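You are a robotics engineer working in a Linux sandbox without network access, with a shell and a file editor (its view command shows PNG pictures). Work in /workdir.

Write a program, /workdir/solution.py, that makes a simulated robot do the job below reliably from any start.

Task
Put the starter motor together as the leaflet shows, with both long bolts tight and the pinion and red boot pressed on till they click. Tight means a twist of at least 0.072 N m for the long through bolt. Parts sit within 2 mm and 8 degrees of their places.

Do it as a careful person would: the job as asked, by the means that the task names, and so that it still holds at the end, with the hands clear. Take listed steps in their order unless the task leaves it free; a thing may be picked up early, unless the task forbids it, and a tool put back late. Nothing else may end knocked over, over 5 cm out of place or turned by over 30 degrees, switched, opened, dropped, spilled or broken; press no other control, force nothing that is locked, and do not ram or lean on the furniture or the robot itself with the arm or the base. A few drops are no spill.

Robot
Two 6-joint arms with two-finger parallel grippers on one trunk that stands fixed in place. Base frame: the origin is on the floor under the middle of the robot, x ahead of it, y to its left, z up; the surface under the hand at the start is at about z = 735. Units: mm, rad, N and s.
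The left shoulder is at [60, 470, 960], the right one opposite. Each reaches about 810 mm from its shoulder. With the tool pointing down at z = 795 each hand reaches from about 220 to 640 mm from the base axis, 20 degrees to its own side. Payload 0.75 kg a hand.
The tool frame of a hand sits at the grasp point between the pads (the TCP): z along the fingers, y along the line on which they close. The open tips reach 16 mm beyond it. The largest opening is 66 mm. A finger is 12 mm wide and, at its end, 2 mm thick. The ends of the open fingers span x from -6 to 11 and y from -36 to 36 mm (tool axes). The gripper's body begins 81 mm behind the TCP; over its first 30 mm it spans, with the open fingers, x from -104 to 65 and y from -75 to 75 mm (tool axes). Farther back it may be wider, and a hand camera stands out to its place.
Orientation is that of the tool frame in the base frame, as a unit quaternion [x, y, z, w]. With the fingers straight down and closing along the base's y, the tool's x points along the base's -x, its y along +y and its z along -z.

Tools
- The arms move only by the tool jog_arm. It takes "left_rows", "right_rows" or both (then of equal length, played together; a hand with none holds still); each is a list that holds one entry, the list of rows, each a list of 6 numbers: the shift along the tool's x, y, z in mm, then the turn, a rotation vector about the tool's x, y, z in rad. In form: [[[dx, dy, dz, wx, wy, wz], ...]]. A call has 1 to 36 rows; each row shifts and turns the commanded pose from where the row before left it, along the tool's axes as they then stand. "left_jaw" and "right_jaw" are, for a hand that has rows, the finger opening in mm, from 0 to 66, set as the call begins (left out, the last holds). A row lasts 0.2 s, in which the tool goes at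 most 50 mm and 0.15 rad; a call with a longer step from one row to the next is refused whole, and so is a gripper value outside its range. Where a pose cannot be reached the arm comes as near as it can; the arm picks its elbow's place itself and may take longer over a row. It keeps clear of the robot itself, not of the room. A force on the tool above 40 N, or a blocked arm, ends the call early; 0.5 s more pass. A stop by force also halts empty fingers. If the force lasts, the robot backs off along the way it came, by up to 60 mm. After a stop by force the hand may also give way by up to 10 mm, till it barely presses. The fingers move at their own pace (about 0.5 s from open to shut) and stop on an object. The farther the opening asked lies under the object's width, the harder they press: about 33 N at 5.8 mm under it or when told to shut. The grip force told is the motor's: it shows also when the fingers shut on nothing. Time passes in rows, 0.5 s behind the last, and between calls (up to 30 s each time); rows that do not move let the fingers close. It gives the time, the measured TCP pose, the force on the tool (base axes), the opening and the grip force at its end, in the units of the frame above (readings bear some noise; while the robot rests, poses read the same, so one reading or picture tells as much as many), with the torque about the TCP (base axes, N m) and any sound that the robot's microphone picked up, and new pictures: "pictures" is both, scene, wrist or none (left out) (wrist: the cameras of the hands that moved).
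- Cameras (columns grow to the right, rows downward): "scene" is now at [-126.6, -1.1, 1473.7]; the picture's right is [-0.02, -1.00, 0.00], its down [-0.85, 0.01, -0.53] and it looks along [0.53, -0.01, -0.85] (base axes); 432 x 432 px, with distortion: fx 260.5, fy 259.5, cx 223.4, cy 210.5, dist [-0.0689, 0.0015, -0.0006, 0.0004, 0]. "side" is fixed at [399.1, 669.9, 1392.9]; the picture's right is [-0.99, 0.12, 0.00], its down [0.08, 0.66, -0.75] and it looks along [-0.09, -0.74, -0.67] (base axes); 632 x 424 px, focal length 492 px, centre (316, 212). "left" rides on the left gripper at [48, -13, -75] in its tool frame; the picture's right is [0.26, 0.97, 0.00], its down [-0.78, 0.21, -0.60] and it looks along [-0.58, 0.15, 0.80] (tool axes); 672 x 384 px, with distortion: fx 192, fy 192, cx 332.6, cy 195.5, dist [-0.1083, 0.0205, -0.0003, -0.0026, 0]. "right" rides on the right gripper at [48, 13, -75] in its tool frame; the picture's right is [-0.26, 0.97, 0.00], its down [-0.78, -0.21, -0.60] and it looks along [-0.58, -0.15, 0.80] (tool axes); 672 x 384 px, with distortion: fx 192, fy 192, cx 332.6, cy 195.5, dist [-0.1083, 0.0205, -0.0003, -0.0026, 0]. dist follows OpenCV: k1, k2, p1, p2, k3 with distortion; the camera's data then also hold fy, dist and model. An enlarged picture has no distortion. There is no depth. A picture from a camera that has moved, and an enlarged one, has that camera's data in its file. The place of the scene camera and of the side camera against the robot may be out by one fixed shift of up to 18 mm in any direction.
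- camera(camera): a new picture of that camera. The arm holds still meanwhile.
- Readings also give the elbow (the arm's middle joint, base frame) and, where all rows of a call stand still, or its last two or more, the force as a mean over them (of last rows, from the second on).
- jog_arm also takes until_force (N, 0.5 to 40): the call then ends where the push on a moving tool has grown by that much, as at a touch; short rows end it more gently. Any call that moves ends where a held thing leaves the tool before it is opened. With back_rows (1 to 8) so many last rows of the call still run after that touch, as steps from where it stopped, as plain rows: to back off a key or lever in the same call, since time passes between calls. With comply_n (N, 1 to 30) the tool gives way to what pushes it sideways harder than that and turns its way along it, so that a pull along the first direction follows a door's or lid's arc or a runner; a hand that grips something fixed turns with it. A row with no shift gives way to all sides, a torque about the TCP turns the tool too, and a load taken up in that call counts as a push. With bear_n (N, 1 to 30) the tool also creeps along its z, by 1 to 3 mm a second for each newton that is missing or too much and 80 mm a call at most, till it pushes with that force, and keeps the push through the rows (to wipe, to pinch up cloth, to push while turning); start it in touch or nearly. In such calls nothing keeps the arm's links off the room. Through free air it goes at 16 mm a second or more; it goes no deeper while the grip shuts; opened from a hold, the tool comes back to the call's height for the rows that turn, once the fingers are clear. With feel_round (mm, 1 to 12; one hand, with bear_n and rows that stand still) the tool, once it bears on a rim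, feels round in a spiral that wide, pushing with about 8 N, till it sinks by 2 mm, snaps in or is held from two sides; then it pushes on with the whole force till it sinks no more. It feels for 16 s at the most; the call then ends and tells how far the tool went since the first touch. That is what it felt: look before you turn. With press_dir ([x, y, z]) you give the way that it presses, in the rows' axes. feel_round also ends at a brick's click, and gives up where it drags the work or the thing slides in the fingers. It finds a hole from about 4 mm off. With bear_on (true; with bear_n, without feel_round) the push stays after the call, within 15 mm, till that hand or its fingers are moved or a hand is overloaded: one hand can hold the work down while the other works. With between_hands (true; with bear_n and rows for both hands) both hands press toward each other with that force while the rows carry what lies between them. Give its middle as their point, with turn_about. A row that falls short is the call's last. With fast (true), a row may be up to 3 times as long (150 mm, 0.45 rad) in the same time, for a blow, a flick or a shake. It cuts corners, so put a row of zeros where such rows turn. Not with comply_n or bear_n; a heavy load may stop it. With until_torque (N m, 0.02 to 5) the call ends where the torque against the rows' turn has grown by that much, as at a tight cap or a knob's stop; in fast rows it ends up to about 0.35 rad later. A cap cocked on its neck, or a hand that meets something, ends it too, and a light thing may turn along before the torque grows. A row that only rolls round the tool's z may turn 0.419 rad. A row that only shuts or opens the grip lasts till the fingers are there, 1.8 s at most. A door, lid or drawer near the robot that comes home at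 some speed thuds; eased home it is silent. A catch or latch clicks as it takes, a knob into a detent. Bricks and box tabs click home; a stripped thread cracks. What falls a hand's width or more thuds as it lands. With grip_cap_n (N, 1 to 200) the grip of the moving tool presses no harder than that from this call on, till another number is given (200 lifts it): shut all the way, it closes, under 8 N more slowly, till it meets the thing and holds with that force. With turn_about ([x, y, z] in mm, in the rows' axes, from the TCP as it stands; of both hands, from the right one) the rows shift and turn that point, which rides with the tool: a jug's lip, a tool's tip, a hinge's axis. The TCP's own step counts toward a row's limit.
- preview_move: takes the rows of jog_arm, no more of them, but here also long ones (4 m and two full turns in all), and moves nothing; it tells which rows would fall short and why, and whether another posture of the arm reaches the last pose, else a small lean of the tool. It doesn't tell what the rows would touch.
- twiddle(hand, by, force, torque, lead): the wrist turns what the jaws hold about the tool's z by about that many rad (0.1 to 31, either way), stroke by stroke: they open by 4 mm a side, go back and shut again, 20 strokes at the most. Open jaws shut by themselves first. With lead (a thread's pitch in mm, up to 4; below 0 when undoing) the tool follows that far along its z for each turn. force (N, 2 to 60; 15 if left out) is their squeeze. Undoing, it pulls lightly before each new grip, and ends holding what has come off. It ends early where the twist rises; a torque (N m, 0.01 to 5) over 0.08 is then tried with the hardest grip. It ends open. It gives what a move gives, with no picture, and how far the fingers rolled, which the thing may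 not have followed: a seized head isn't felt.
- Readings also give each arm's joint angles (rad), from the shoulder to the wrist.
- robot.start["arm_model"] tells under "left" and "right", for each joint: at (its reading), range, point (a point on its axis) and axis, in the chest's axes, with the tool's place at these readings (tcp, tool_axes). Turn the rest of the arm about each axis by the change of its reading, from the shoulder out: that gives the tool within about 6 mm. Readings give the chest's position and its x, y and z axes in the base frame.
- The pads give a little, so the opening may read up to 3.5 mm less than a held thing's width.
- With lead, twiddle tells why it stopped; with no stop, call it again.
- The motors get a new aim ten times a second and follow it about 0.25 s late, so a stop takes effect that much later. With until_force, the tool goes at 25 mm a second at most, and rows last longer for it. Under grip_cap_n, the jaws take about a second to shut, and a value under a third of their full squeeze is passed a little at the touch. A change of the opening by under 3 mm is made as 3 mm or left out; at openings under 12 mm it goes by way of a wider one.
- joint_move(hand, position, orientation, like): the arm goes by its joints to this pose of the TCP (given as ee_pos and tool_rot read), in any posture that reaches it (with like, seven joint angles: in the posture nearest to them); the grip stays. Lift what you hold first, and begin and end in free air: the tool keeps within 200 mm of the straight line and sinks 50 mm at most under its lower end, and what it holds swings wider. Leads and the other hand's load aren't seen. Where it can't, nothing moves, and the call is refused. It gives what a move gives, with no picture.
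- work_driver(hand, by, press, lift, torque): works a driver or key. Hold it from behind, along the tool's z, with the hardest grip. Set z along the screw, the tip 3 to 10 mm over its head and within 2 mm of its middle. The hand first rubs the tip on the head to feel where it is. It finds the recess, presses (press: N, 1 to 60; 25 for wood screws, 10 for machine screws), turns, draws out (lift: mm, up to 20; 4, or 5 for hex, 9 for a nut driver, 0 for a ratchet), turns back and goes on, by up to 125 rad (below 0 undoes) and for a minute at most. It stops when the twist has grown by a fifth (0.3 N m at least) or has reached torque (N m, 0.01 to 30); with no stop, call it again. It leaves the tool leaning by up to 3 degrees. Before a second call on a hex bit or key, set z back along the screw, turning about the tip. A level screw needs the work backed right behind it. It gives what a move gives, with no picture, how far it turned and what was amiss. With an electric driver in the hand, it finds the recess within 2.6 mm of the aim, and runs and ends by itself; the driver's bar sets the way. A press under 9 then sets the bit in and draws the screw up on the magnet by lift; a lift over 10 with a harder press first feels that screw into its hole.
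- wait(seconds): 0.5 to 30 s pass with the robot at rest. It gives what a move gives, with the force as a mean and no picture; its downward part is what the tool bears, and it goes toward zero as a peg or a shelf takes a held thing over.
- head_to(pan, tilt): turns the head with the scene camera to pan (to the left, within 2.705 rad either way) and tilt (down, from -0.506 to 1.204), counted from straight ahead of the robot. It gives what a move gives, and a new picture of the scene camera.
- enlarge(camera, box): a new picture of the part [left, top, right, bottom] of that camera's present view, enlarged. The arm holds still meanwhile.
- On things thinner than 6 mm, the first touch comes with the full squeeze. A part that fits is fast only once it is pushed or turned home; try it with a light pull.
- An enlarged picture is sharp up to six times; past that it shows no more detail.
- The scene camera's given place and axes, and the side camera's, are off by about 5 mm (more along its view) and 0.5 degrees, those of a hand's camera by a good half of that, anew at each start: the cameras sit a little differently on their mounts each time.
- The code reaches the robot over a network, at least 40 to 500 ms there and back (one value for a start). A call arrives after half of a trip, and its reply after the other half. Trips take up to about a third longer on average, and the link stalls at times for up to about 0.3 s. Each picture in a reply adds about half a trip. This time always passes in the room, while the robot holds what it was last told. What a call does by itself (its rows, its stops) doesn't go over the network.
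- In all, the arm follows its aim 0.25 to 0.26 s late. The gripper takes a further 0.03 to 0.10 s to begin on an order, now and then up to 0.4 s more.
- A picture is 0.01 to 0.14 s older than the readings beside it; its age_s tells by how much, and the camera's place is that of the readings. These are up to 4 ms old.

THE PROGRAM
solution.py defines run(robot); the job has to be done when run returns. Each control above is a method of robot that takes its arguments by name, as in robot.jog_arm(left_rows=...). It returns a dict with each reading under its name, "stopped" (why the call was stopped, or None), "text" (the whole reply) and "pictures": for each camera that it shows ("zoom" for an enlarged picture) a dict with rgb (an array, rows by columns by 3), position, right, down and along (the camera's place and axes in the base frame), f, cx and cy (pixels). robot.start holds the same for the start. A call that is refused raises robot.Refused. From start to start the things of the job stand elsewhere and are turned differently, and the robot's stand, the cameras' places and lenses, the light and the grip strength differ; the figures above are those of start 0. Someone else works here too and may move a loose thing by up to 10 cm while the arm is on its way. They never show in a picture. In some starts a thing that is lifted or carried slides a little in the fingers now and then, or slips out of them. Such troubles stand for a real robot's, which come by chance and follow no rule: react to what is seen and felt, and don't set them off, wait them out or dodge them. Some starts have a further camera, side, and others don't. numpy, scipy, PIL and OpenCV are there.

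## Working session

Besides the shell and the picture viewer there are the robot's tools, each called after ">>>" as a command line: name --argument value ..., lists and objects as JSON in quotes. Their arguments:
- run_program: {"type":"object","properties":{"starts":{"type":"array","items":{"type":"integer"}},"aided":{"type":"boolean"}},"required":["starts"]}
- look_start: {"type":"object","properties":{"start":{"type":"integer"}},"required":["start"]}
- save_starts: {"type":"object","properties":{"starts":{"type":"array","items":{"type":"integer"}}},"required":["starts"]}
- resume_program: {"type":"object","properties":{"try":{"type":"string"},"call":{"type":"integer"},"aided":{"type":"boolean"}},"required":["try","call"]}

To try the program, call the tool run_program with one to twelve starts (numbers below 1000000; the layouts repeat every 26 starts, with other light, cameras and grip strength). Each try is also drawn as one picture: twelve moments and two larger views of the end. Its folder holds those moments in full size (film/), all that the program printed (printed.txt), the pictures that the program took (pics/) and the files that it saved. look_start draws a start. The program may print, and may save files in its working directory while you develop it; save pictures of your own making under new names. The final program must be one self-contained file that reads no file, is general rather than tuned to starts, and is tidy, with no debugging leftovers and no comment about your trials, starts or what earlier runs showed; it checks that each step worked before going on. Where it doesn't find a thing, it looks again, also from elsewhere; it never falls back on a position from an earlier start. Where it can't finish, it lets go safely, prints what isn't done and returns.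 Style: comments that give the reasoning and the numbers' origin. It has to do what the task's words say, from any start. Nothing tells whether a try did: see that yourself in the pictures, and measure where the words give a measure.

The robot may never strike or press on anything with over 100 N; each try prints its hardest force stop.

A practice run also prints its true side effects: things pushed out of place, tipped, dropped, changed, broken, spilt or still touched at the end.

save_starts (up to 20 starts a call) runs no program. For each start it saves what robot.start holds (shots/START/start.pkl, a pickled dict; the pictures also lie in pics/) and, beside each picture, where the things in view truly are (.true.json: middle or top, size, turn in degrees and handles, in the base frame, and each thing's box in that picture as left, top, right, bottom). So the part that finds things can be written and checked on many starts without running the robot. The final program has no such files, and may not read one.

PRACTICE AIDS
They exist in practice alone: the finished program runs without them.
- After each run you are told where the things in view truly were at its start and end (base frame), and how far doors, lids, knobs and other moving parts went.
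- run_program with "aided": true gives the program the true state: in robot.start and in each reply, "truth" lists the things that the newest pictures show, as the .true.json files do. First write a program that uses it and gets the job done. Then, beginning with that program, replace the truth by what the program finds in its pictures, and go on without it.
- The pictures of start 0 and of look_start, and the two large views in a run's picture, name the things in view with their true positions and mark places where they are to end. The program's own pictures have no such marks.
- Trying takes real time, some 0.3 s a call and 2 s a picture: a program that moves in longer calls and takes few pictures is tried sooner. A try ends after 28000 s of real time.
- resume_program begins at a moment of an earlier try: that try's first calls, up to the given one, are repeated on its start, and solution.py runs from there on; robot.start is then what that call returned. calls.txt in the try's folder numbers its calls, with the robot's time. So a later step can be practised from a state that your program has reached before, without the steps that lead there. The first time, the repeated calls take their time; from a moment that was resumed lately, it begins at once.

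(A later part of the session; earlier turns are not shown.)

```bash
cd /workdir; cat src/a_geom.py src/b_shapes.py src/c_view.py src/d_hand.py
```

```text
import functools
import itertools
import math
from typing import NamedTuple

import cv2
import numpy as np
from scipy.optimize import least_squares
from scipy.spatial import ConvexHull
from scipy.spatial.transform import Rotation

# ---------------------------------------------------------------------------
# Poses: 4 x 4 matrices, lengths in mm
# ---------------------------------------------------------------------------

X, Y, Z = np.eye(3)
DEG = math.pi / 180


def unit(v):
    v = np.asarray(v, float)
    return v / (np.linalg.norm(v, axis=-1, keepdims=True) + 1e-12)


def rot(vector):
    return cv2.Rodrigues(np.asarray(vector, float))[0]


def rotvec(matrix):
    return Rotation.from_matrix(matrix).as_rotvec()


def pose(position=(0, 0, 0), axes=np.eye(3)):
    T = np.eye(4)
    T[:3, :3] = axes
    T[:3, 3] = position
    return T


def inv(T):
    return pose(-T[:3, :3].T @ T[:3, 3], T[:3, :3].T)


def apply(T, points):
    return np.asarray(points, float) @ T[:3, :3].T + T[:3, 3]


def spin(angle):
    return pose(axes=rot(Z * angle))


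def up(height):
    return pose(Z * height)


def nudge(T, step):
    """T shifted by step[:3] and turned about its own origin by step[3:]."""
    return pose(T[:3, 3] + step[:3], rot(step[3:]) @ T[:3, :3])


def gap(A, B):
    """The step that takes A to B."""
    return np.r_[B[:3, 3] - A[:3, 3], rotvec(B[:3, :3] @ A[:3, :3].T)]


def angle_between(a, b):
    return math.atan2(np.linalg.norm(np.cross(a, b)), np.dot(a, b))


def align(a, b):
    """The least rotation that takes direction a to direction b."""
    axis = np.cross(a, b)
    if np.linalg.norm(axis) < 1e-9:
        axis = np.cross(a, X if abs(a[0]) < 0.9 else Y)
    return rot(unit(axis) * angle_between(a, b))


def wrap(angle, period=2 * math.pi):
    return (angle + period / 2) % period - period / 2


def heading(T):
    return math.atan2(T[1, 0], T[0, 0])


# ---------------------------------------------------------------------------
# Solid models: they tell which edges a camera sees
# ---------------------------------------------------------------------------

class Lathe:
    """A solid of revolution about local z. The profile is a list of (r, z)
    corners; a third entry 0 marks a corner that shows no sharp edge."""

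    def __init__(self, profile, at=(0, 0)):
        self.at = np.array([at[0], at[1], 0.0])
        self.corners = np.array([(*c, 1)[:3] for c in profile], float)
        self.start = self.corners[:, :2]
        self.span = np.roll(self.start, -1, 0) - self.start
        real = self.start[:, 0] + self.start[:, 0] + self.span[:, 0] > 0
        self.start, self.span = self.start[real], self.span[real]
        r, z = self.corners[:, 0].max(), self.corners[:, 1]
        self.bounds = self.at + list(itertools.product((-r, r), (-r, r), (z.min(), z.max())))

    def edges(self, eye, pitch):
        """Points and tangents on the corner circles and the outlines of the walls."""
        points, tangents = [], []
        for r, z, sharp in self.corners:
            if sharp and r > 0:
                n = max(10, int(2 * math.pi * r / pitch))
                a = (np.arange(n) + 0.5) * 2 * math.pi / n
                points.append(np.c_[r * np.cos(a), r * np.sin(a), np.full(n, z)])
                tangents.append(np.c_[-np.sin(a), np.cos(a), np.zeros(n)])
        e = eye - self.at
        for (r, z), (dr, dz) in zip(self.start, self.span):
            if abs(dz) < 1.1:
                continue
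            c = (r + (e[2] - z) * dr / dz) / (math.hypot(e[0], e[1]) + 1e-9)
            if abs(c) < 0.97:
                n = max(2, int(math.hypot(dr, dz) / pitch))
                s = (np.arange(n) + 0.5) / n
                for a in math.atan2(e[1], e[0]) + np.array([-1, 1]) * math.acos(c):
                    out = np.array([math.cos(a), math.sin(a), 0])
                    points.append(np.outer(r + s * dr, out) + np.outer(z + s * dz, Z))
                    tangents.append(np.tile(unit(dr * out + dz * Z), (n, 1)))
        if not points:
            return np.zeros((0, 3)), np.zeros((0, 3))
        return np.vstack(points) + self.at, np.vstack(tangents)

    def hit(self, eye, rays):
        """For each ray eye + t * ray, the first t > 0 on the surface, else inf."""
        e = eye - self.at
        (r, z), (dr, dz) = self.start.T, self.span.T
        rr = (rays[:, :2] ** 2).sum(1)[:, None]
        er = (rays[:, :2] @ e[:2])[:, None]
        ee = e[:2] @ e[:2]
        rz = rays[:, 2:] + 1e-12
        flat = np.abs(dz) < 1e-9
        t = (z[flat] - e[2]) / rz
        s = (np.sqrt(np.maximum(ee + 2 * er * t + rr * t * t, 0)) - r[flat]) / dr[flat]
        found = [np.where((s >= 0) & (s <= 1) & (t > 0), t, np.inf)]
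        r, z, dz, slope = r[~flat], z[~flat], dz[~flat], dr[~flat] / dz[~flat]
        r0, r1 = r + slope * (e[2] - z), slope * rz
        a, b, c = rr - r1 * r1 + 1e-12, er - r0 * r1, ee - r0 * r0
        square = b * b - a * c
        root = np.sqrt(np.maximum(square, 0))
        for t in ((-b - root) / a, (-b + root) / a):
            s = (e[2] + t * rz - z) / dz
            found.append(np.where((square > 0) & (s >= 0) & (s <= 1) & (t > 0), t, np.inf))
        return np.hstack(found).min(1)

    def cloud(self, pitch):
        """Points all over the surface."""
        rings = []
        for start, span in zip(self.start, self.span):
            n = math.ceil(np.linalg.norm(span) / pitch)
            for r, z in start + np.outer(np.arange(n + 1) / max(n, 1), span):
                a = np.linspace(0, 2 * math.pi, math.ceil(2 * math.pi * r / pitch) + 1, endpoint=False)
                rings.append(np.c_[r * np.cos(a), r * np.sin(a), np.full(len(a), z)])
        return np.vstack(rings) + self.at


class Hull:
    """A convex solid, given by its corners."""

    def __init__(self, corners, drawn=True):
        hull = ConvexHull(np.asarray(corners, float))
        self.corners, self.bounds, self.faces = hull.points, hull.points, hull.simplices
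        self.planes = np.unique(hull.equations.round(5), axis=0)
        self.lines, self.creases = [], []  # sharp edges; blunt ones, which only show in outline
        for i, near in enumerate(hull.neighbors if drawn else []):
            for k, j in enumerate(near):
                line, planes = hull.points[np.delete(hull.simplices[i], k)], hull.equations[[i, j]]
                if i < j and planes[0, :3] @ planes[1, :3] < 0.68:
                    self.lines.append(line)
                elif i < j and planes[0, :3] @ planes[1, :3] < 0.999:
                    self.creases.append((line, planes))

    def edges(self, eye, pitch):
        points, tangents = [np.zeros((0, 3))], [np.zeros((0, 3))]
        for a, b in self.lines + [line for line, planes in self.creases if np.prod(planes @ [*eye, 1]) < 0]:
            n = max(1, int(np.linalg.norm(b - a) / pitch))
            points.append(a + np.outer((np.arange(n) + 0.5) / n, b - a))
            tangents.append(np.tile(unit(b - a), (n, 1)))
        return np.vstack(points), np.vstack(tangents)

    def hit(self, eye, rays):
        rate = rays @ self.planes[:, :3].T + 1e-12
        t = -(self.planes[:, :3] @ eye + self.planes[:, 3]) / rate
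        enter = np.where(rate < 0, t, -np.inf).max(1)
        leave = np.where(rate > 0, t, np.inf).min(1)
        return np.where((enter < leave) & (enter > 0), enter, np.inf)

    def cloud(self, pitch):
        points = []
        for a, b, c in self.corners[self.faces]:
            n = math.ceil(max(np.linalg.norm([a - b, b - c, c - a], axis=1)) / pitch)
            i, j = np.triu_indices(n + 1)
            points.append(a + np.outer(i / n, b - a) + np.outer((n - j) / n, c - a))
        return np.vstack(points)

    def distance(self, points):
        """How far the points lie outside (a little too small off the corners)."""
        return (points @ self.planes[:, :3].T + self.planes[:, 3]).max(1)


class Placed:
    """A solid at the pose T, so that several parts can be fitted as one body."""

    def __init__(self, solid, T):
        self.solid, self.T = solid, T

    def edges(self, eye, pitch):
        points, tangents = self.solid.edges(apply(inv(self.T), eye), pitch)
        return apply(self.T, points), tangents @ self.T[:3, :3].T

    def hit(self, eye, rays):
        return self.solid.hit(apply(inv(self.T), eye), rays @ self.T[:3, :3])


def prism(outline, z0, z1, drawn=True):
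    return Hull([(x, y, z) for x, y in outline for z in (z0, z1)], drawn)


def box(x0, x1, y0, y1, z0, z1, drawn=True):
    return prism([(x0, y0), (x1, y0), (x1, y1), (x0, y1)], z0, z1, drawn)


def circle(r, z, at=(0, 0)):
    """A mark or shallow hole: only its outline counts."""
    return Lathe([(r, z - 0.01), (r + 0.01, z, 0), (r, z, 0)], at)


def surface(solids, pitch=2.5):
    points = np.vstack([solid.cloud(pitch) for solid in solids])
    return points[np.unique((points / (0.5 * pitch)).round(), axis=0, return_index=True)[1]]


def depth_along(bodies, eye, rays):
    """First hit of each ray on any of the bodies: (solids, pose) pairs."""
    t = np.full(len(rays), np.inf)
    for solids, T in bodies:
        local_eye, local_rays = apply(inv(T), eye), rays @ T[:3, :3]
        for solid in solids:
            t = np.minimum(t, solid.hit(local_eye, local_rays))
    return t


def visible_edges(solids, T, view, pitch, others=()):
    """The edge points and tangents (model frame) of a body that the view shows."""
    eye = apply(inv(T), view.eye)
    points, tangents = map(np.vstack, zip(*(s.edges(eye, pitch) for s in solids)))
    world = apply(T, points)
    keep = view.shows(world, 3)
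    points, tangents, world = points[keep], tangents[keep], world[keep]
    rays = world - view.eye
    reach = np.linalg.norm(rays, axis=1)
    # A ray that grazes a round wall meets it a little before the outline: try
    # a ray 0.12 mm to either side, and take the point if either gets there.
    side = unit(np.cross(rays, tangents @ T[:3, :3].T))
    own = [depth_along([(solids, T)], view.eye, rays + k * 0.12 * side) for k in (-1, 1)]
    keep = np.maximum(*own) > 1 - 0.3 / reach
    # What other bodies hide is known less well, so keep 0.8 mm from their outlines.
    others = [*others, *view.near]
    if others:
        for k in (-1, 1):
            keep[keep] = depth_along(others, view.eye, (rays + k * 0.8 * side)[keep]) > 1 - 1.0 / reach[keep]
    return points[keep], tangents[keep]


# ---------------------------------------------------------------------------
# Pictures, and fitting a model's edges to them
# ---------------------------------------------------------------------------

def camera_pose(picture):
    axes = np.c_[picture["right"], picture["down"], picture["along"]]
    return pose(picture["position"], Rotation.from_matrix(axes).as_matrix())


class View:
    """A picture and the pose T of the camera that took it."""

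    def __init__(self, picture, T=None):
        self.rgb = picture["rgb"]
        self.height, self.width = self.rgb.shape[:2]
        self.f = np.array([picture["f"], picture.get("fy", picture["f"])], float)
        self.centre = np.array([picture["cx"], picture["cy"]], float)
        self.dist = picture.get("dist")
        self.T = camera_pose(picture) if T is None else T
        self.near = []  # the bodies that ride with the camera and hide things from it
        self._slopes = {}

    @property
    def eye(self):
        return self.T[:3, 3]

    @property
    def matrix(self):
        return np.array([[self.f[0], 0, self.centre[0]], [0, self.f[1], self.centre[1]], [0, 0, 1]])

    def reduced(self, factor):
        """The same view with fewer pixels."""
        rgb = cv2.resize(self.rgb, None, fx=factor, fy=factor, interpolation=cv2.INTER_AREA)
        (f, fy), (cx, cy) = self.f * factor, (self.centre + 0.5) * factor - 0.5
        view = View({"rgb": rgb, "f": f, "fy": fy, "cx": cx, "cy": cy, "dist": self.dist}, self.T)
        view.near = self.near
        return view

    def project(self, points):
        local = (np.asarray(points, float) - self.eye) @ self.T[:3, :3]
        xy = local[..., :2] / np.maximum(local[..., 2:], 1e-3)
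        if self.dist is not None:
            k1, k2, p1, p2, k3 = self.dist
            x, y = xy[..., 0], xy[..., 1]
            r2 = np.minimum(x * x + y * y, 6.0)
            g = 1 + r2 * (k1 + r2 * (k2 + r2 * k3))
            xy = np.stack([x * g + 2 * p1 * x * y + p2 * (r2 + 2 * x * x),
                           y * g + p1 * (r2 + 2 * y * y) + 2 * p2 * x * y], -1)
        return xy * self.f + self.centre

    def rays(self, pixels):
        xy = (np.asarray(pixels, float).reshape(-1, 2) - self.centre) / self.f
        if self.dist is not None:
            xy = cv2.undistortPoints(xy[:, None], np.eye(3), np.asarray(self.dist, float))[:, 0]
        return unit(np.c_[xy, np.ones(len(xy))] @ self.T[:3, :3].T)

    def at_height(self, pixels, z):
        rays = self.rays(pixels)
        return self.eye + rays * (z - self.eye[2]) / rays[:, 2:]

    def mask(self, body, others=()):
        """The pixels that show this body."""
        solids, T = body
        corners = self.project(apply(T, np.vstack([solid.bounds for solid in solids])))
        low, high = (np.clip(c, 0, [self.width, self.height]).astype(int) for c in (corners.min(0), corners.max(0) + 1))
        pixels = np.stack(np.meshgrid(*map(np.arange, low, high)), -1).reshape(-1, 2)
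        rays = self.rays(pixels)
        seen = pixels[depth_along([body], self.eye, rays) < depth_along(others, self.eye, rays)]
        mask = np.zeros((self.height, self.width), bool)
        mask[seen[:, 1], seen[:, 0]] = True
        return mask

    def shows(self, points, margin=0):
        u, v = np.moveaxis(self.project(points), -1, 0)
        ahead = (np.asarray(points, float) - self.eye) @ self.T[:3, 2] > 5
        return ahead & (u >= margin) & (v >= margin) & (u < self.width - 1 - margin) & (v < self.height - 1 - margin)

    def scale(self, point):
        """Pixels per mm at a point."""
        return self.f[0] / max((point - self.eye) @ self.T[:3, 2], 5.0)

    def slopes(self, blur):
        """The colour gradient as a tensor (xx, xy, yy). It is taken against the level midway between
        an edge's two sides, so that neither its size nor its place depends on the light. Colour
        counts double, since shading and wood grain change brightness more than hue."""
        if blur not in self._slopes:
            image, window = cv2.GaussianBlur(self.rgb.astype(np.float32), (0, 0), blur), np.ones((int(8 * blur) + 1,) * 2)
            level = cv2.blur((cv2.dilate(image, window) + cv2.erode(image, window)) / 2 + 25, (3, 3))
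            gx, gy = (cv2.Scharr(image, cv2.CV_32F, *d) * (blur / 32) / level for d in ((1, 0), (0, 1)))
            gx, gy = (2 * g - g.mean(2, keepdims=True) for g in (gx, gy))
            self._slopes[blur] = np.dstack([(gx * gx).mean(2), (gx * gy).mean(2), (gy * gy).mean(2)])
        return self._slopes[blur]

    def strength(self, pixels, normals, blur):
        """How much the picture changes across edges with these normals, less
        what it changes along them. pixels: (edges, trials, 2)."""
        pixels = pixels.astype(np.float32)
        t = cv2.remap(self.slopes(blur), pixels[..., 0], pixels[..., 1], cv2.INTER_LINEAR)
        nx, ny = normals[:, :1].astype(np.float32), normals[:, 1:].astype(np.float32)
        across = t[..., 0] * nx * nx + 2 * t[..., 1] * nx * ny + t[..., 2] * ny * ny
        along = t[..., 0] + t[..., 2] - across
        return np.sqrt(np.maximum(across - 4 * along, 0))


# A step of some 7 % in brightness gives this strength; grain stays well under it.
EDGE_LEVEL = 0.025
# A model laid on the wrong thing finds about this share of its edges.
CHANCE = 0.2


def edge_pixels(view, T, points, tangents):
    world = apply(T, points)
    pixels = view.project(world)
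    run = unit(view.project(world + 0.05 * tangents @ T[:3, :3].T) - pixels)
    return pixels, np.c_[-run[:, 1], run[:, 0]]


def saturate(strength):
    return strength ** 2 / (strength ** 2 + EDGE_LEVEL ** 2)


def nearest_edges(view, pixels, normals, reach, blur):
    """For each edge point: the offset along its normal to the likeliest edge
    in the picture within about `reach` pixels, and a weight for it."""
    offsets = np.arange(-math.ceil(2.5 * reach + 1), math.ceil(2.5 * reach + 1) + 0.1, 0.5)
    s = view.strength(pixels[:, None] + offsets[None, :, None] * normals[:, None], normals, blur)
    left, mid, right = s[:, :-2], s[:, 1:-1], s[:, 2:]
    peak = (mid > left) & (mid >= right)
    where = offsets[1:-1] + 0.25 * (left - right) / np.minimum(left - 2 * mid + right, -1e-9) * peak
    weight = peak * saturate(mid) * np.exp(-0.5 * (where / reach) ** 2)
    total = weight.sum(1) + 1e-9
    return (weight * where).sum(1) / total, total / (total + 0.3)


def best_shift(view, pixels, normals, radius, step, blur):
    """The shift of the whole outline that lays it best on edges, and its score."""
    ticks = np.arange(-math.ceil(radius / step), math.ceil(radius / step) + 1) * step
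    shifts = np.stack(np.meshgrid(ticks, ticks), -1).reshape(-1, 2)
    shifts = shifts[np.linalg.norm(shifts, axis=1) <= radius + step / 2][:32000]
    score = saturate(view.strength(pixels[:, None] + shifts[None], normals, blur)).mean(0)
    return shifts[score.argmax()], score.max()


def pixel_jacobian(view, world, normals, pivot):
    """How far each edge point moves along its normal for each part of a step."""
    base = view.project(world)
    gradient = np.stack([((view.project(world + 0.01 * d) - base) * normals).sum(1) for d in (X, Y, Z)], 1) / 0.01
    return np.hstack([gradient, np.cross(world - pivot, gradient)])


class Fit(NamedTuple):
    T: np.ndarray
    share: float  # of the model's visible edges, found in the picture
    length: float  # of those edges, in pixels
    covariance: np.ndarray

    @property
    def evidence(self):
        """Edges found count for the pose, edges missed against it."""
        return (self.share - CHANCE) * self.length


def fit_edges(solids, T, views, spread, others=(), start=4.0, anchor=None):
    """Refine the pose T of a body on the edges in the views. spread: how far
    (3 mm, 3 rad, along the world's axes) the pose may lie from the anchor; start: how many pixels."""
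    anchor = T if anchor is None else anchor
    prior = np.diag(1 / np.square(spread)) if np.ndim(spread) == 1 else np.linalg.inv(spread)
    reaches = [r for r in (12.0, 8.0, 5.5, 4.0, 2.8, 2.0, 1.4, 1.0) if r <= start] + [0.8]
    for stage, reach in enumerate(reaches):
        if stage % 3 == 0:
            edges = [visible_edges(solids, T, v, 3 / v.scale(T[:3, 3]), others) for v in views]
        for _ in range(2):
            H, g, found = prior.copy(), prior @ gap(T, anchor), np.zeros(0)
            for view, (points, tangents) in zip(views, edges):
                if len(points) < 8:
                    continue
                pixels, normals = edge_pixels(view, T, points, tangents)
                offset, weight = nearest_edges(view, pixels, normals, reach, 1.0 if reach < 3 else 2.0)
                J = pixel_jacobian(view, apply(T, points), normals, T[:3, 3])
                # Neighbouring points err together, so each counts as if 1.5 px unsure.
                w = weight / max(1.5, reach) ** 2
                H += J.T @ (J * w[:, None])
                g += J.T @ (w * offset)
                found = np.r_[found, weight]
            T = nudge(T, np.linalg.solve(H, g))
    return Fit(T, found.sum() / max(len(found), 1), 3 * len(found), np.linalg.inv(H))


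def slide_to_edges(solids, T, view, radius, others=()):
    """Move T across the line of sight, by up to radius mm, to where its edges fit best."""
    scale = view.scale(T[:3, 3])
    points, tangents = visible_edges(solids, T, view, 5 / scale, others)
    if len(points) < 8:
        return T, -np.inf
    every = max(1, len(points) // 250)
    pixels, normals = edge_pixels(view, T, points[::every], tangents[::every])
    step = max(1.5, radius * scale / 30)
    shift, score = best_shift(view, pixels, normals, radius * scale, step, 2.0 if step < 3 else 3.0)
    centre = apply(T, points.mean(0))
    old, new = view.rays([view.project(centre), view.project(centre) + shift])
    return nudge(T, np.r_[(new - old) * np.linalg.norm(centre - view.eye), 0, 0, 0]), (score - 1.5 * CHANCE) * len(points)


def match(solids, guesses, view, doubt, spread, others, keep=2, start=8):
    """The best fit that comes of these guesses, each up to `doubt` mm off across the view."""
    slid = sorted((slide_to_edges(solids, T, view, doubt, others) for T in guesses), key=lambda s: -s[1])
    best = max((fit_edges(solids, T, [view], spread, others, start) for T, _ in slid[:keep]), key=lambda fit: fit.evidence)
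    return fit_edges(solids, best.T, [view], spread, others, 2)


# ---------------------------------------------------------------------------
# The hand's shape in the tool frame, measured on pictures of it
# ---------------------------------------------------------------------------

TIP = 16.0  # the fingertips' z
TIP_MIDDLE = 3.5  # the x of the middle of their 10 mm edge
# Cross sections of a finger: z, x from and to, y from and to (outward from the tip's inner face).
FINGER_SECTIONS = [(TIP, -1.5, 8.5, -0.12, 1.65), (-4, -8.5, 12.43, 1.84, 10.54), (-26, -17, 17.5, 3.9, 20),
                   (-33, -20, 22, 4.6, 23), (-45, -26, 30, 5.5, 27), (-56, -23, 24, 4, 27), (-78, -21, 21, 3, 26)]
PALM = [box(-25, 23, -77, 77, -110, -77, False),  # the rail that the fingers run on
        box(20, 69, -26, 26, -102, -67, False),  # the camera
        box(-108, -20, -28, 28, -155, -81, False),  # an empty camera mount
        box(-38, 38, -42, 42, -240, -105, False)]  # motors and wrist


@functools.lru_cache(maxsize=64)
def finger_pair(opening):
    solids = []
    for side in (-1, 1):
        for first, last in ((0, 1), (1, 2), (2, 6)):
            corners = [(x, side * (opening / 2 + y), z) for z, x0, x1, y0, y1 in FINGER_SECTIONS[first:last + 1]
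                       for x in (x1, x0) for y in (y0, y1)]
            solids.append(Hull(corners, False))
            if first == 0:
                # The edges near the tip that the hand's camera sees.
                solids[-1].lines = [solids[-1].corners[[a, b]] for a, b in ((0, 2), (0, 1), (2, 6), (1, 5), (0, 4))]
    return solids


def fingers(opening):
    return finger_pair(round(opening, 1))


def hand_axes(yaw, tilt, roll=0.0):
    """Tool axes with the fingers down and the camera looking along yaw; tilt
    leans the fingers toward yaw, roll leans them sideways."""
    return rot(Z * yaw) @ rot(-Y * tilt) @ rot(X * roll) @ np.diag([-1.0, 1.0, -1.0])
```

```bash
cd /workdir; cat src/e_arm.py
```

```text
# ---------------------------------------------------------------------------
# One arm: its kinematics, their errors, and moves that allow for joint friction
# ---------------------------------------------------------------------------

MOVING_JOINTS = [0, 1, 3, 4, 5, 6]  # the model's third joint is rigid
WAIST, SHOULDER, ELBOW, FOREARM, PITCH, ROLL = range(6)
UPPER_ARM, LOWER_ARM, HAND_LENGTH = 306.0, 300.0, 200.0  # from the arm model
STRETCH = 597.0  # shoulder to wrist: the elbow is then still bent by 20 degrees
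# How far the true arm may differ from the read one: offset, sag and play of the six joints (rad;
# the makers speak of 2 to 6 degrees), a shift of the whole arm (mm), and the hand's seat (mm, rad).
ERROR_SPREAD = np.r_[0.02, 0.015, 0.015, 0.04, 0.03, 0.06, [0.01] * 6, [0.004] * 6, [15] * 3, [1] * 3, [0.005] * 3]
STIFFNESS = np.array([43, 265, 227, 10, 37, 10]) * 1e3  # of the joints, N mm per rad


class Trouble(Exception):
    """A step did not go as it should."""


class Lost(Trouble):
    """The motor is not where it was last seen."""


class Arm:
    """Joint angles q are always as the motors read them. The true hand lies
    where `true_pose` puts it, once `errors` has been calibrated."""

    def __init__(self, robot, side):
        self.robot, self.side = robot, side
        model = robot.start["arm_model"][side]
        chest = pose(robot.start["chest position"], np.array(robot.start["chest axes"]).T)
        self.rest = np.array(model["at"])[MOVING_JOINTS]
        self.limits = np.array(model["range"])[MOVING_JOINTS]
        self.points = apply(chest, np.array(model["point"])[MOVING_JOINTS])
        self.axes = unit(np.array(model["axis"])[MOVING_JOINTS] @ chest[:3, :3].T)
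        self.home = chest @ pose(model["tcp"], Rotation.from_matrix(np.array(model["tool_axes"]).T).as_matrix())
        self.errors = np.zeros(len(ERROR_SPREAD))
        self.drift, self.load = np.zeros(6), 0.0  # what `dead_band` has yet to learn; the load in N
        self.hold = None
        self.take(robot.start)
        self.aim, self.aim_known = self.read, False
        self.lens = robot.start["pictures"][side]
        self.mount = self.told_mount = inv(self.read) @ camera_pose(self.lens)

    # -- kinematics

    def forward(self, q, jacobian=False):
        R, t, axes, points = np.eye(3), np.zeros(3), [], []
        for axis, point, turn in zip(self.axes, self.points, q - self.rest):
            axes.append(R @ axis)
            points.append(R @ point + t)
            step = rot(axis * turn)
            t, R = t + R @ (point - step @ point), R @ step
        T = pose(t, R) @ self.home
        if not jacobian:
            return T
        axes, arms = np.array(axes).T, (T[:3, 3] - np.array(points)).T
        return T, np.vstack([axes[[1, 2, 0]] * arms[[2, 0, 1]] - axes[[2, 0, 1]] * arms[[1, 2, 0]], axes])

    def inverse(self, T, q):
        """The angles near q at which the model gives T; None if it is out of reach."""
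        scale = np.array([1, 1, 1, HAND_LENGTH, HAND_LENGTH, HAND_LENGTH])
        q = np.array(q, float)
        for _ in range(40):
            now, J = self.forward(q, True)
            miss, J = gap(now, T) * scale, J * scale[:, None]
            if np.abs(miss).max() < 0.01:
                return q
            step = np.linalg.solve(J.T @ J + np.eye(6), J.T @ miss)
            q += step * min(1, 0.3 / np.abs(step).max())
        return None

    def offsets(self, q, errors):
        """True minus read joint angles: a fixed part, and sag and play under the hand's weight."""
        T, J = self.forward(q, True)
        x, y = -0.5 * HAND_LENGTH * T[:2, 2]
        lever = J[2] + J[3] * y - J[4] * x
        return errors[:6] + errors[6:12] * lever / 400 + errors[12:18] * np.tanh(lever / 15)

    def true_pose(self, q, errors=None):
        e = self.errors if errors is None else errors
        return pose(e[18:21]) @ self.forward(q + self.offsets(q, e)) @ pose(e[21:24], rot(e[24:27]))

    def solve(self, T, near=None):
        """The read angles that bring the true hand to T: next to `near`, or else with the elbow up."""
        e = self.errors
        T = pose(-e[18:21]) @ T @ inv(pose(e[21:24], rot(e[24:27])))
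        if near is None:
            was, new = (wrist_of(P) - self.points[SHOULDER] for P in (self.home, T))
            swing = wrap(math.atan2(new[1], new[0]) - math.atan2(was[1], was[0]))
            near = np.array([self.rest[WAIST] + swing * self.axes[WAIST, 2], 0.6, 1.4, 0, 1.0, 0])
            near[ROLL] = heading(inv(self.forward(near)) @ T) * (self.axes[ROLL] @ self.home[:3, 2])
        true = self.inverse(T, near + self.offsets(near, e))
        if true is None:
            raise Trouble(f"the {self.side} arm cannot reach")
        return true - self.offsets(true - self.offsets(near, e), e)

    @property
    def shoulder(self):
        return self.points[SHOULDER] + self.errors[18:21]

    def strain(self, T):
        """For an array of tool poses: about 0 if easy, more near the arm's limits, inf beyond them."""
        fingers_way, reach = T[..., :3, 2], wrist_of(T) - self.shoulder
        d = np.linalg.norm(reach, axis=-1)
        slope = np.arcsin(reach[..., 2] / d) - np.arccos(
            np.clip((d * d + LOWER_ARM ** 2 - UPPER_ARM ** 2) / (2 * d * LOWER_ARM), -1, 1))
        forearm = unit(reach * [1, 1, 0]) * np.cos(slope)[..., None] + Z * np.sin(slope)[..., None]
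        hinge = unit(np.cross(forearm, fingers_way))
        pitch, roll, twist = (np.arccos(np.clip((a * b).sum(-1), -1, 1)) for a, b in (
            (forearm, fingers_way), (hinge, T[..., :3, 1]), (hinge, unit(np.cross(Z, reach)))))
        # The straighter the elbow, the less exactly the hand comes to rest.
        cost = (np.maximum(d - 520, 0) / 25) ** 2 + (np.maximum(np.abs(pitch - 1.1) - 0.5, 0) / 0.15) ** 2
        # The wrist locks up when straight, and the hand meets the forearm when bent far.
        able = (d < STRETCH) & (d > 260) & (pitch > 0.3) & (pitch < 1.8) & (roll < 2.75) & (twist < 1.5)
        return np.where(able, cost + (roll / 2) ** 4 + twist ** 2, np.inf)

    def within_reach(self, T):
        """T, drawn toward the shoulder as far as it has to be."""
        reach = wrist_of(T) - self.shoulder
        excess = np.linalg.norm(reach[:2]) - math.sqrt(max(STRETCH ** 2 - reach[2] ** 2, 0))
        return pose(-unit(reach * [1, 1, 0]) * max(excess, 0)) @ T

    # -- readings and pictures

    def take(self, reply):
        def get(name):
            return np.array(reply[f"{self.side}_{name}"], float)

        self.reply = reply
        self.read = pose(get("ee_pos"), Rotation.from_quat(get("tool_rot")).as_matrix())
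        # Angles and orientation are good to 0.7 mrad, the position to 0.05 mm: weigh them so.
        angles = get("joint angles")[MOVING_JOINTS]
        T, J = self.forward(angles, True)
        weight = np.repeat([7e-4 / 0.05, 1], 3) ** 2
        self.q = angles + np.linalg.solve(J.T * weight @ J + np.eye(6), J.T * weight @ gap(T, self.read))
        self.force, self.width = get("contact_force"), float(get("grip_width"))
        # Against the wrist's roll, in N m; rolling in free air reads 0.02.
        self.twist = -get("wrist_torque") @ self.read[:3, 2] - 0.02
        return reply

    @property
    def tool(self):
        return self.true_pose(self.q)

    @property
    def rolled(self):
        """How far the wrist is rolled about the tool's z."""
        return self.q[ROLL] * np.sign(self.axes[ROLL] @ self.home[:3, 2])

    def view_of(self, picture):
        q = self.inverse(camera_pose(picture) @ inv(self.told_mount), self.q)
        self.q = self.q if q is None else q
        view = View(picture, self.tool @ self.mount)
        view.q, view.tool, view.near = self.q, self.tool, [(fingers(self.width), self.tool)]
        return view

    def look(self, points):
        """A picture, enlarged to just hold these points."""
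        frame = zoom_frame(View(self.lens, self.tool @ self.mount), points)
        return self.view_of(self.robot.enlarge(camera=self.side, box=frame)["pictures"]["zoom"])

    # -- moves

    def play(self, commands, jaw=None, **options):
        """Command these joint angles, one row each."""
        if jaw is not None:
            options[f"{self.side}_jaw"] = float(np.clip(jaw, 0, 66))
        rows = []
        for q in commands:
            start = self.aim
            whole = gap(start, self.forward(q))
            parts = max(1, math.ceil(np.linalg.norm(whole[:3]) / 49), math.ceil(np.linalg.norm(whole[3:]) / 0.148))
            for k in range(parts):
                step = inv(self.aim) @ nudge(start, whole * (k + 1) / parts)
                # The robot reads rows to 0.1 mm and 0.1 mrad; its aim is the sum of what it read.
                shift, turn = step[:3, 3].round(1), rotvec(step[:3, :3]).round(4)
                self.aim = self.aim @ pose(shift, rot(turn))
                rows.append([*shift.tolist(), *turn.tolist()])
        for first in range(0, len(rows), 36):
            self.send(rows[first:first + 36], **options)

    def send(self, rows, **options):
        self.take(self.robot.jog_arm(**{f"{self.side}_rows": [rows]}, **options))
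        if self.reply["stopped"] or "out of reach" in self.reply["text"]:
            self.lose_aim()
            raise Trouble(f"the {self.side} arm stopped: {self.reply['stopped'] or 'out of reach'}")

    def lose_aim(self):
        """The robot has set the aim itself, to about where the hand is."""
        self.aim, self.aim_known = self.read, False

    def find_aim(self):
        """Only joint_move sets the aim outright: send it to where the hand already is."""
        if not self.aim_known:
            aim = self.forward(self.q + self.dead_band(self.q)[0])
            place, turn = aim[:3, 3].round(1), Rotation.from_matrix(aim[:3, :3]).as_quat().round(4)
            try:
                self.take(self.robot.joint_move(hand=self.side, position=place.tolist(), orientation=turn.tolist()))
            except self.robot.Refused:
                return
            self.aim, self.aim_known = pose(place, Rotation.from_quat(turn).as_matrix()), True

    def dead_band(self, q):
        """A joint stays put while its command lies within `friction` of its angle plus `sag`.
        The figures (mrad) come from moving each joint to and fro at several reaches."""
        T, J = self.forward(q, True)
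        reach = np.linalg.norm((T[:3, 3] - 150 * T[:3, 2] - self.points[SHOULDER])[:2])
        sag = np.array([0, 2.9 - 0.059 * reach, -4.7, 0, -1.3, 0]) + [0, 0, 0, 0.03, 0.035, 0] * J[2]
        friction = np.array([2.3, 7 + 0.0272 * reach, 6, 2.1, 4, 2.4])
        return sag / 1000 + self.drift + J[2] * self.load / STIFFNESS, friction / 1000

    def follow(self, angles, free=True, **options):
        """Take the joints through these angles, each command leading its joint by the
        friction. The last row takes the lead off again, or the joints would creep on."""
        self.find_aim()
        start, last, way, commands = self.q, self.q, np.zeros(6), []
        for q in angles:
            moves = np.abs(q - last) > 6e-4
            way, last = np.where(moves, np.sign(q - last), way), np.where(moves, q, last)
            sag, friction = self.dead_band(q)
            commands.append(q + sag + way * friction)
        self.play(commands + commands[-1:] * 2 + [angles[-1] + sag], **options)
        if free:
            slid = np.abs(self.q - start) > 0.012
            self.drift = np.clip(self.drift + 0.15 * slid * np.clip(angles[-1] - self.q, -0.005, 0.005), -0.01, 0.01)

    def line(self, T, start=None, pace=12.0):
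        """Joint angles along the straight way to T."""
        q = self.q if start is None else start
        begin = self.true_pose(q)
        whole, angles = gap(begin, T), []
        for share in eased(max(np.linalg.norm(whole[:3]) / pace, np.linalg.norm(whole[3:]) / 0.08)):
            q = self.solve(nudge(begin, whole * share), q)
            angles.append(q)
        return angles

    def sweep(self, start, end):
        """Joint angles along the even turn of all joints from start to end."""
        way = np.linalg.norm(self.forward(end)[:3, 3] - self.forward(start)[:3, 3])
        return [start + (end - start) * share for share in eased(max(way / 32, np.abs(end - start).max() / 0.1))]

    def go(self, T, pace=12.0, **options):
        self.follow(self.line(T, pace=pace), **options)

    def roll(self, angle):
        """Turn the hand about its own axis, all else at rest."""
        count = max(math.ceil(abs(angle) / 0.41), 1)
        step = round(angle / count, 4)
        self.aim = self.aim @ spin(step * count)
        self.send([[0, 0, 0, 0, 0, step]] * count)

    def set_jaw(self, opening, rows=3, **options):
        self.send([[0] * 6] * rows, **{f"{self.side}_jaw": opening}, **options)

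    def settle(self, T, point, across, along, tries):
        """Bring a point of the hand to where it lies for the tool pose T. Each call lands
        about 0.45 mm off at random, so it may take a few; the demands ease off as they go."""
        for ease in np.linspace(1, 1.6, tries):
            miss = (apply(T, point) - apply(self.tool, point)) / ease
            if math.hypot(*miss[:2]) < across and abs(miss[2]) < along and np.abs(gap(self.tool, T)[3:]).max() < DEG * ease:
                return
            self.go(T)


def wrist_of(T):
    return T[..., :3, 3] - HAND_LENGTH * T[..., :3, 2]


def eased(steps):
    """Shares of a way of so many full steps, starting and ending gently."""
    if steps < 0.6:
        return np.ones(1)
    n = math.ceil(steps) + 2
    speed = np.minimum(np.minimum(np.arange(n) + 1, n - np.arange(n) - 0.4), 2.5)
    return np.cumsum(speed) / speed.sum()


def zoom_frame(view, points):
    """The box in the camera's whole field that holds the points, in the field's own shape."""
    pixels = view.project(points)
    size = np.array([view.width, view.height])
    low, high = np.clip(pixels.min(0), 0, size), np.clip(pixels.max(0), 0, size)
    half = size * np.clip(((high - low) / size).max(), 1 / 6, 1) / 2
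    middle = np.clip((low + high) / 2, half, size - half)
    return [int(round(v)) for v in (*(middle - half), *(middle + half))]


CUBE_DIRECTIONS = unit([d for d in itertools.product((-1, 0, 1), repeat=3) if any(d)])


def ball(centre, radius):
    """Points that stand for a ball, to frame a picture with."""
    return np.asarray(centre) + radius * CUBE_DIRECTIONS
```

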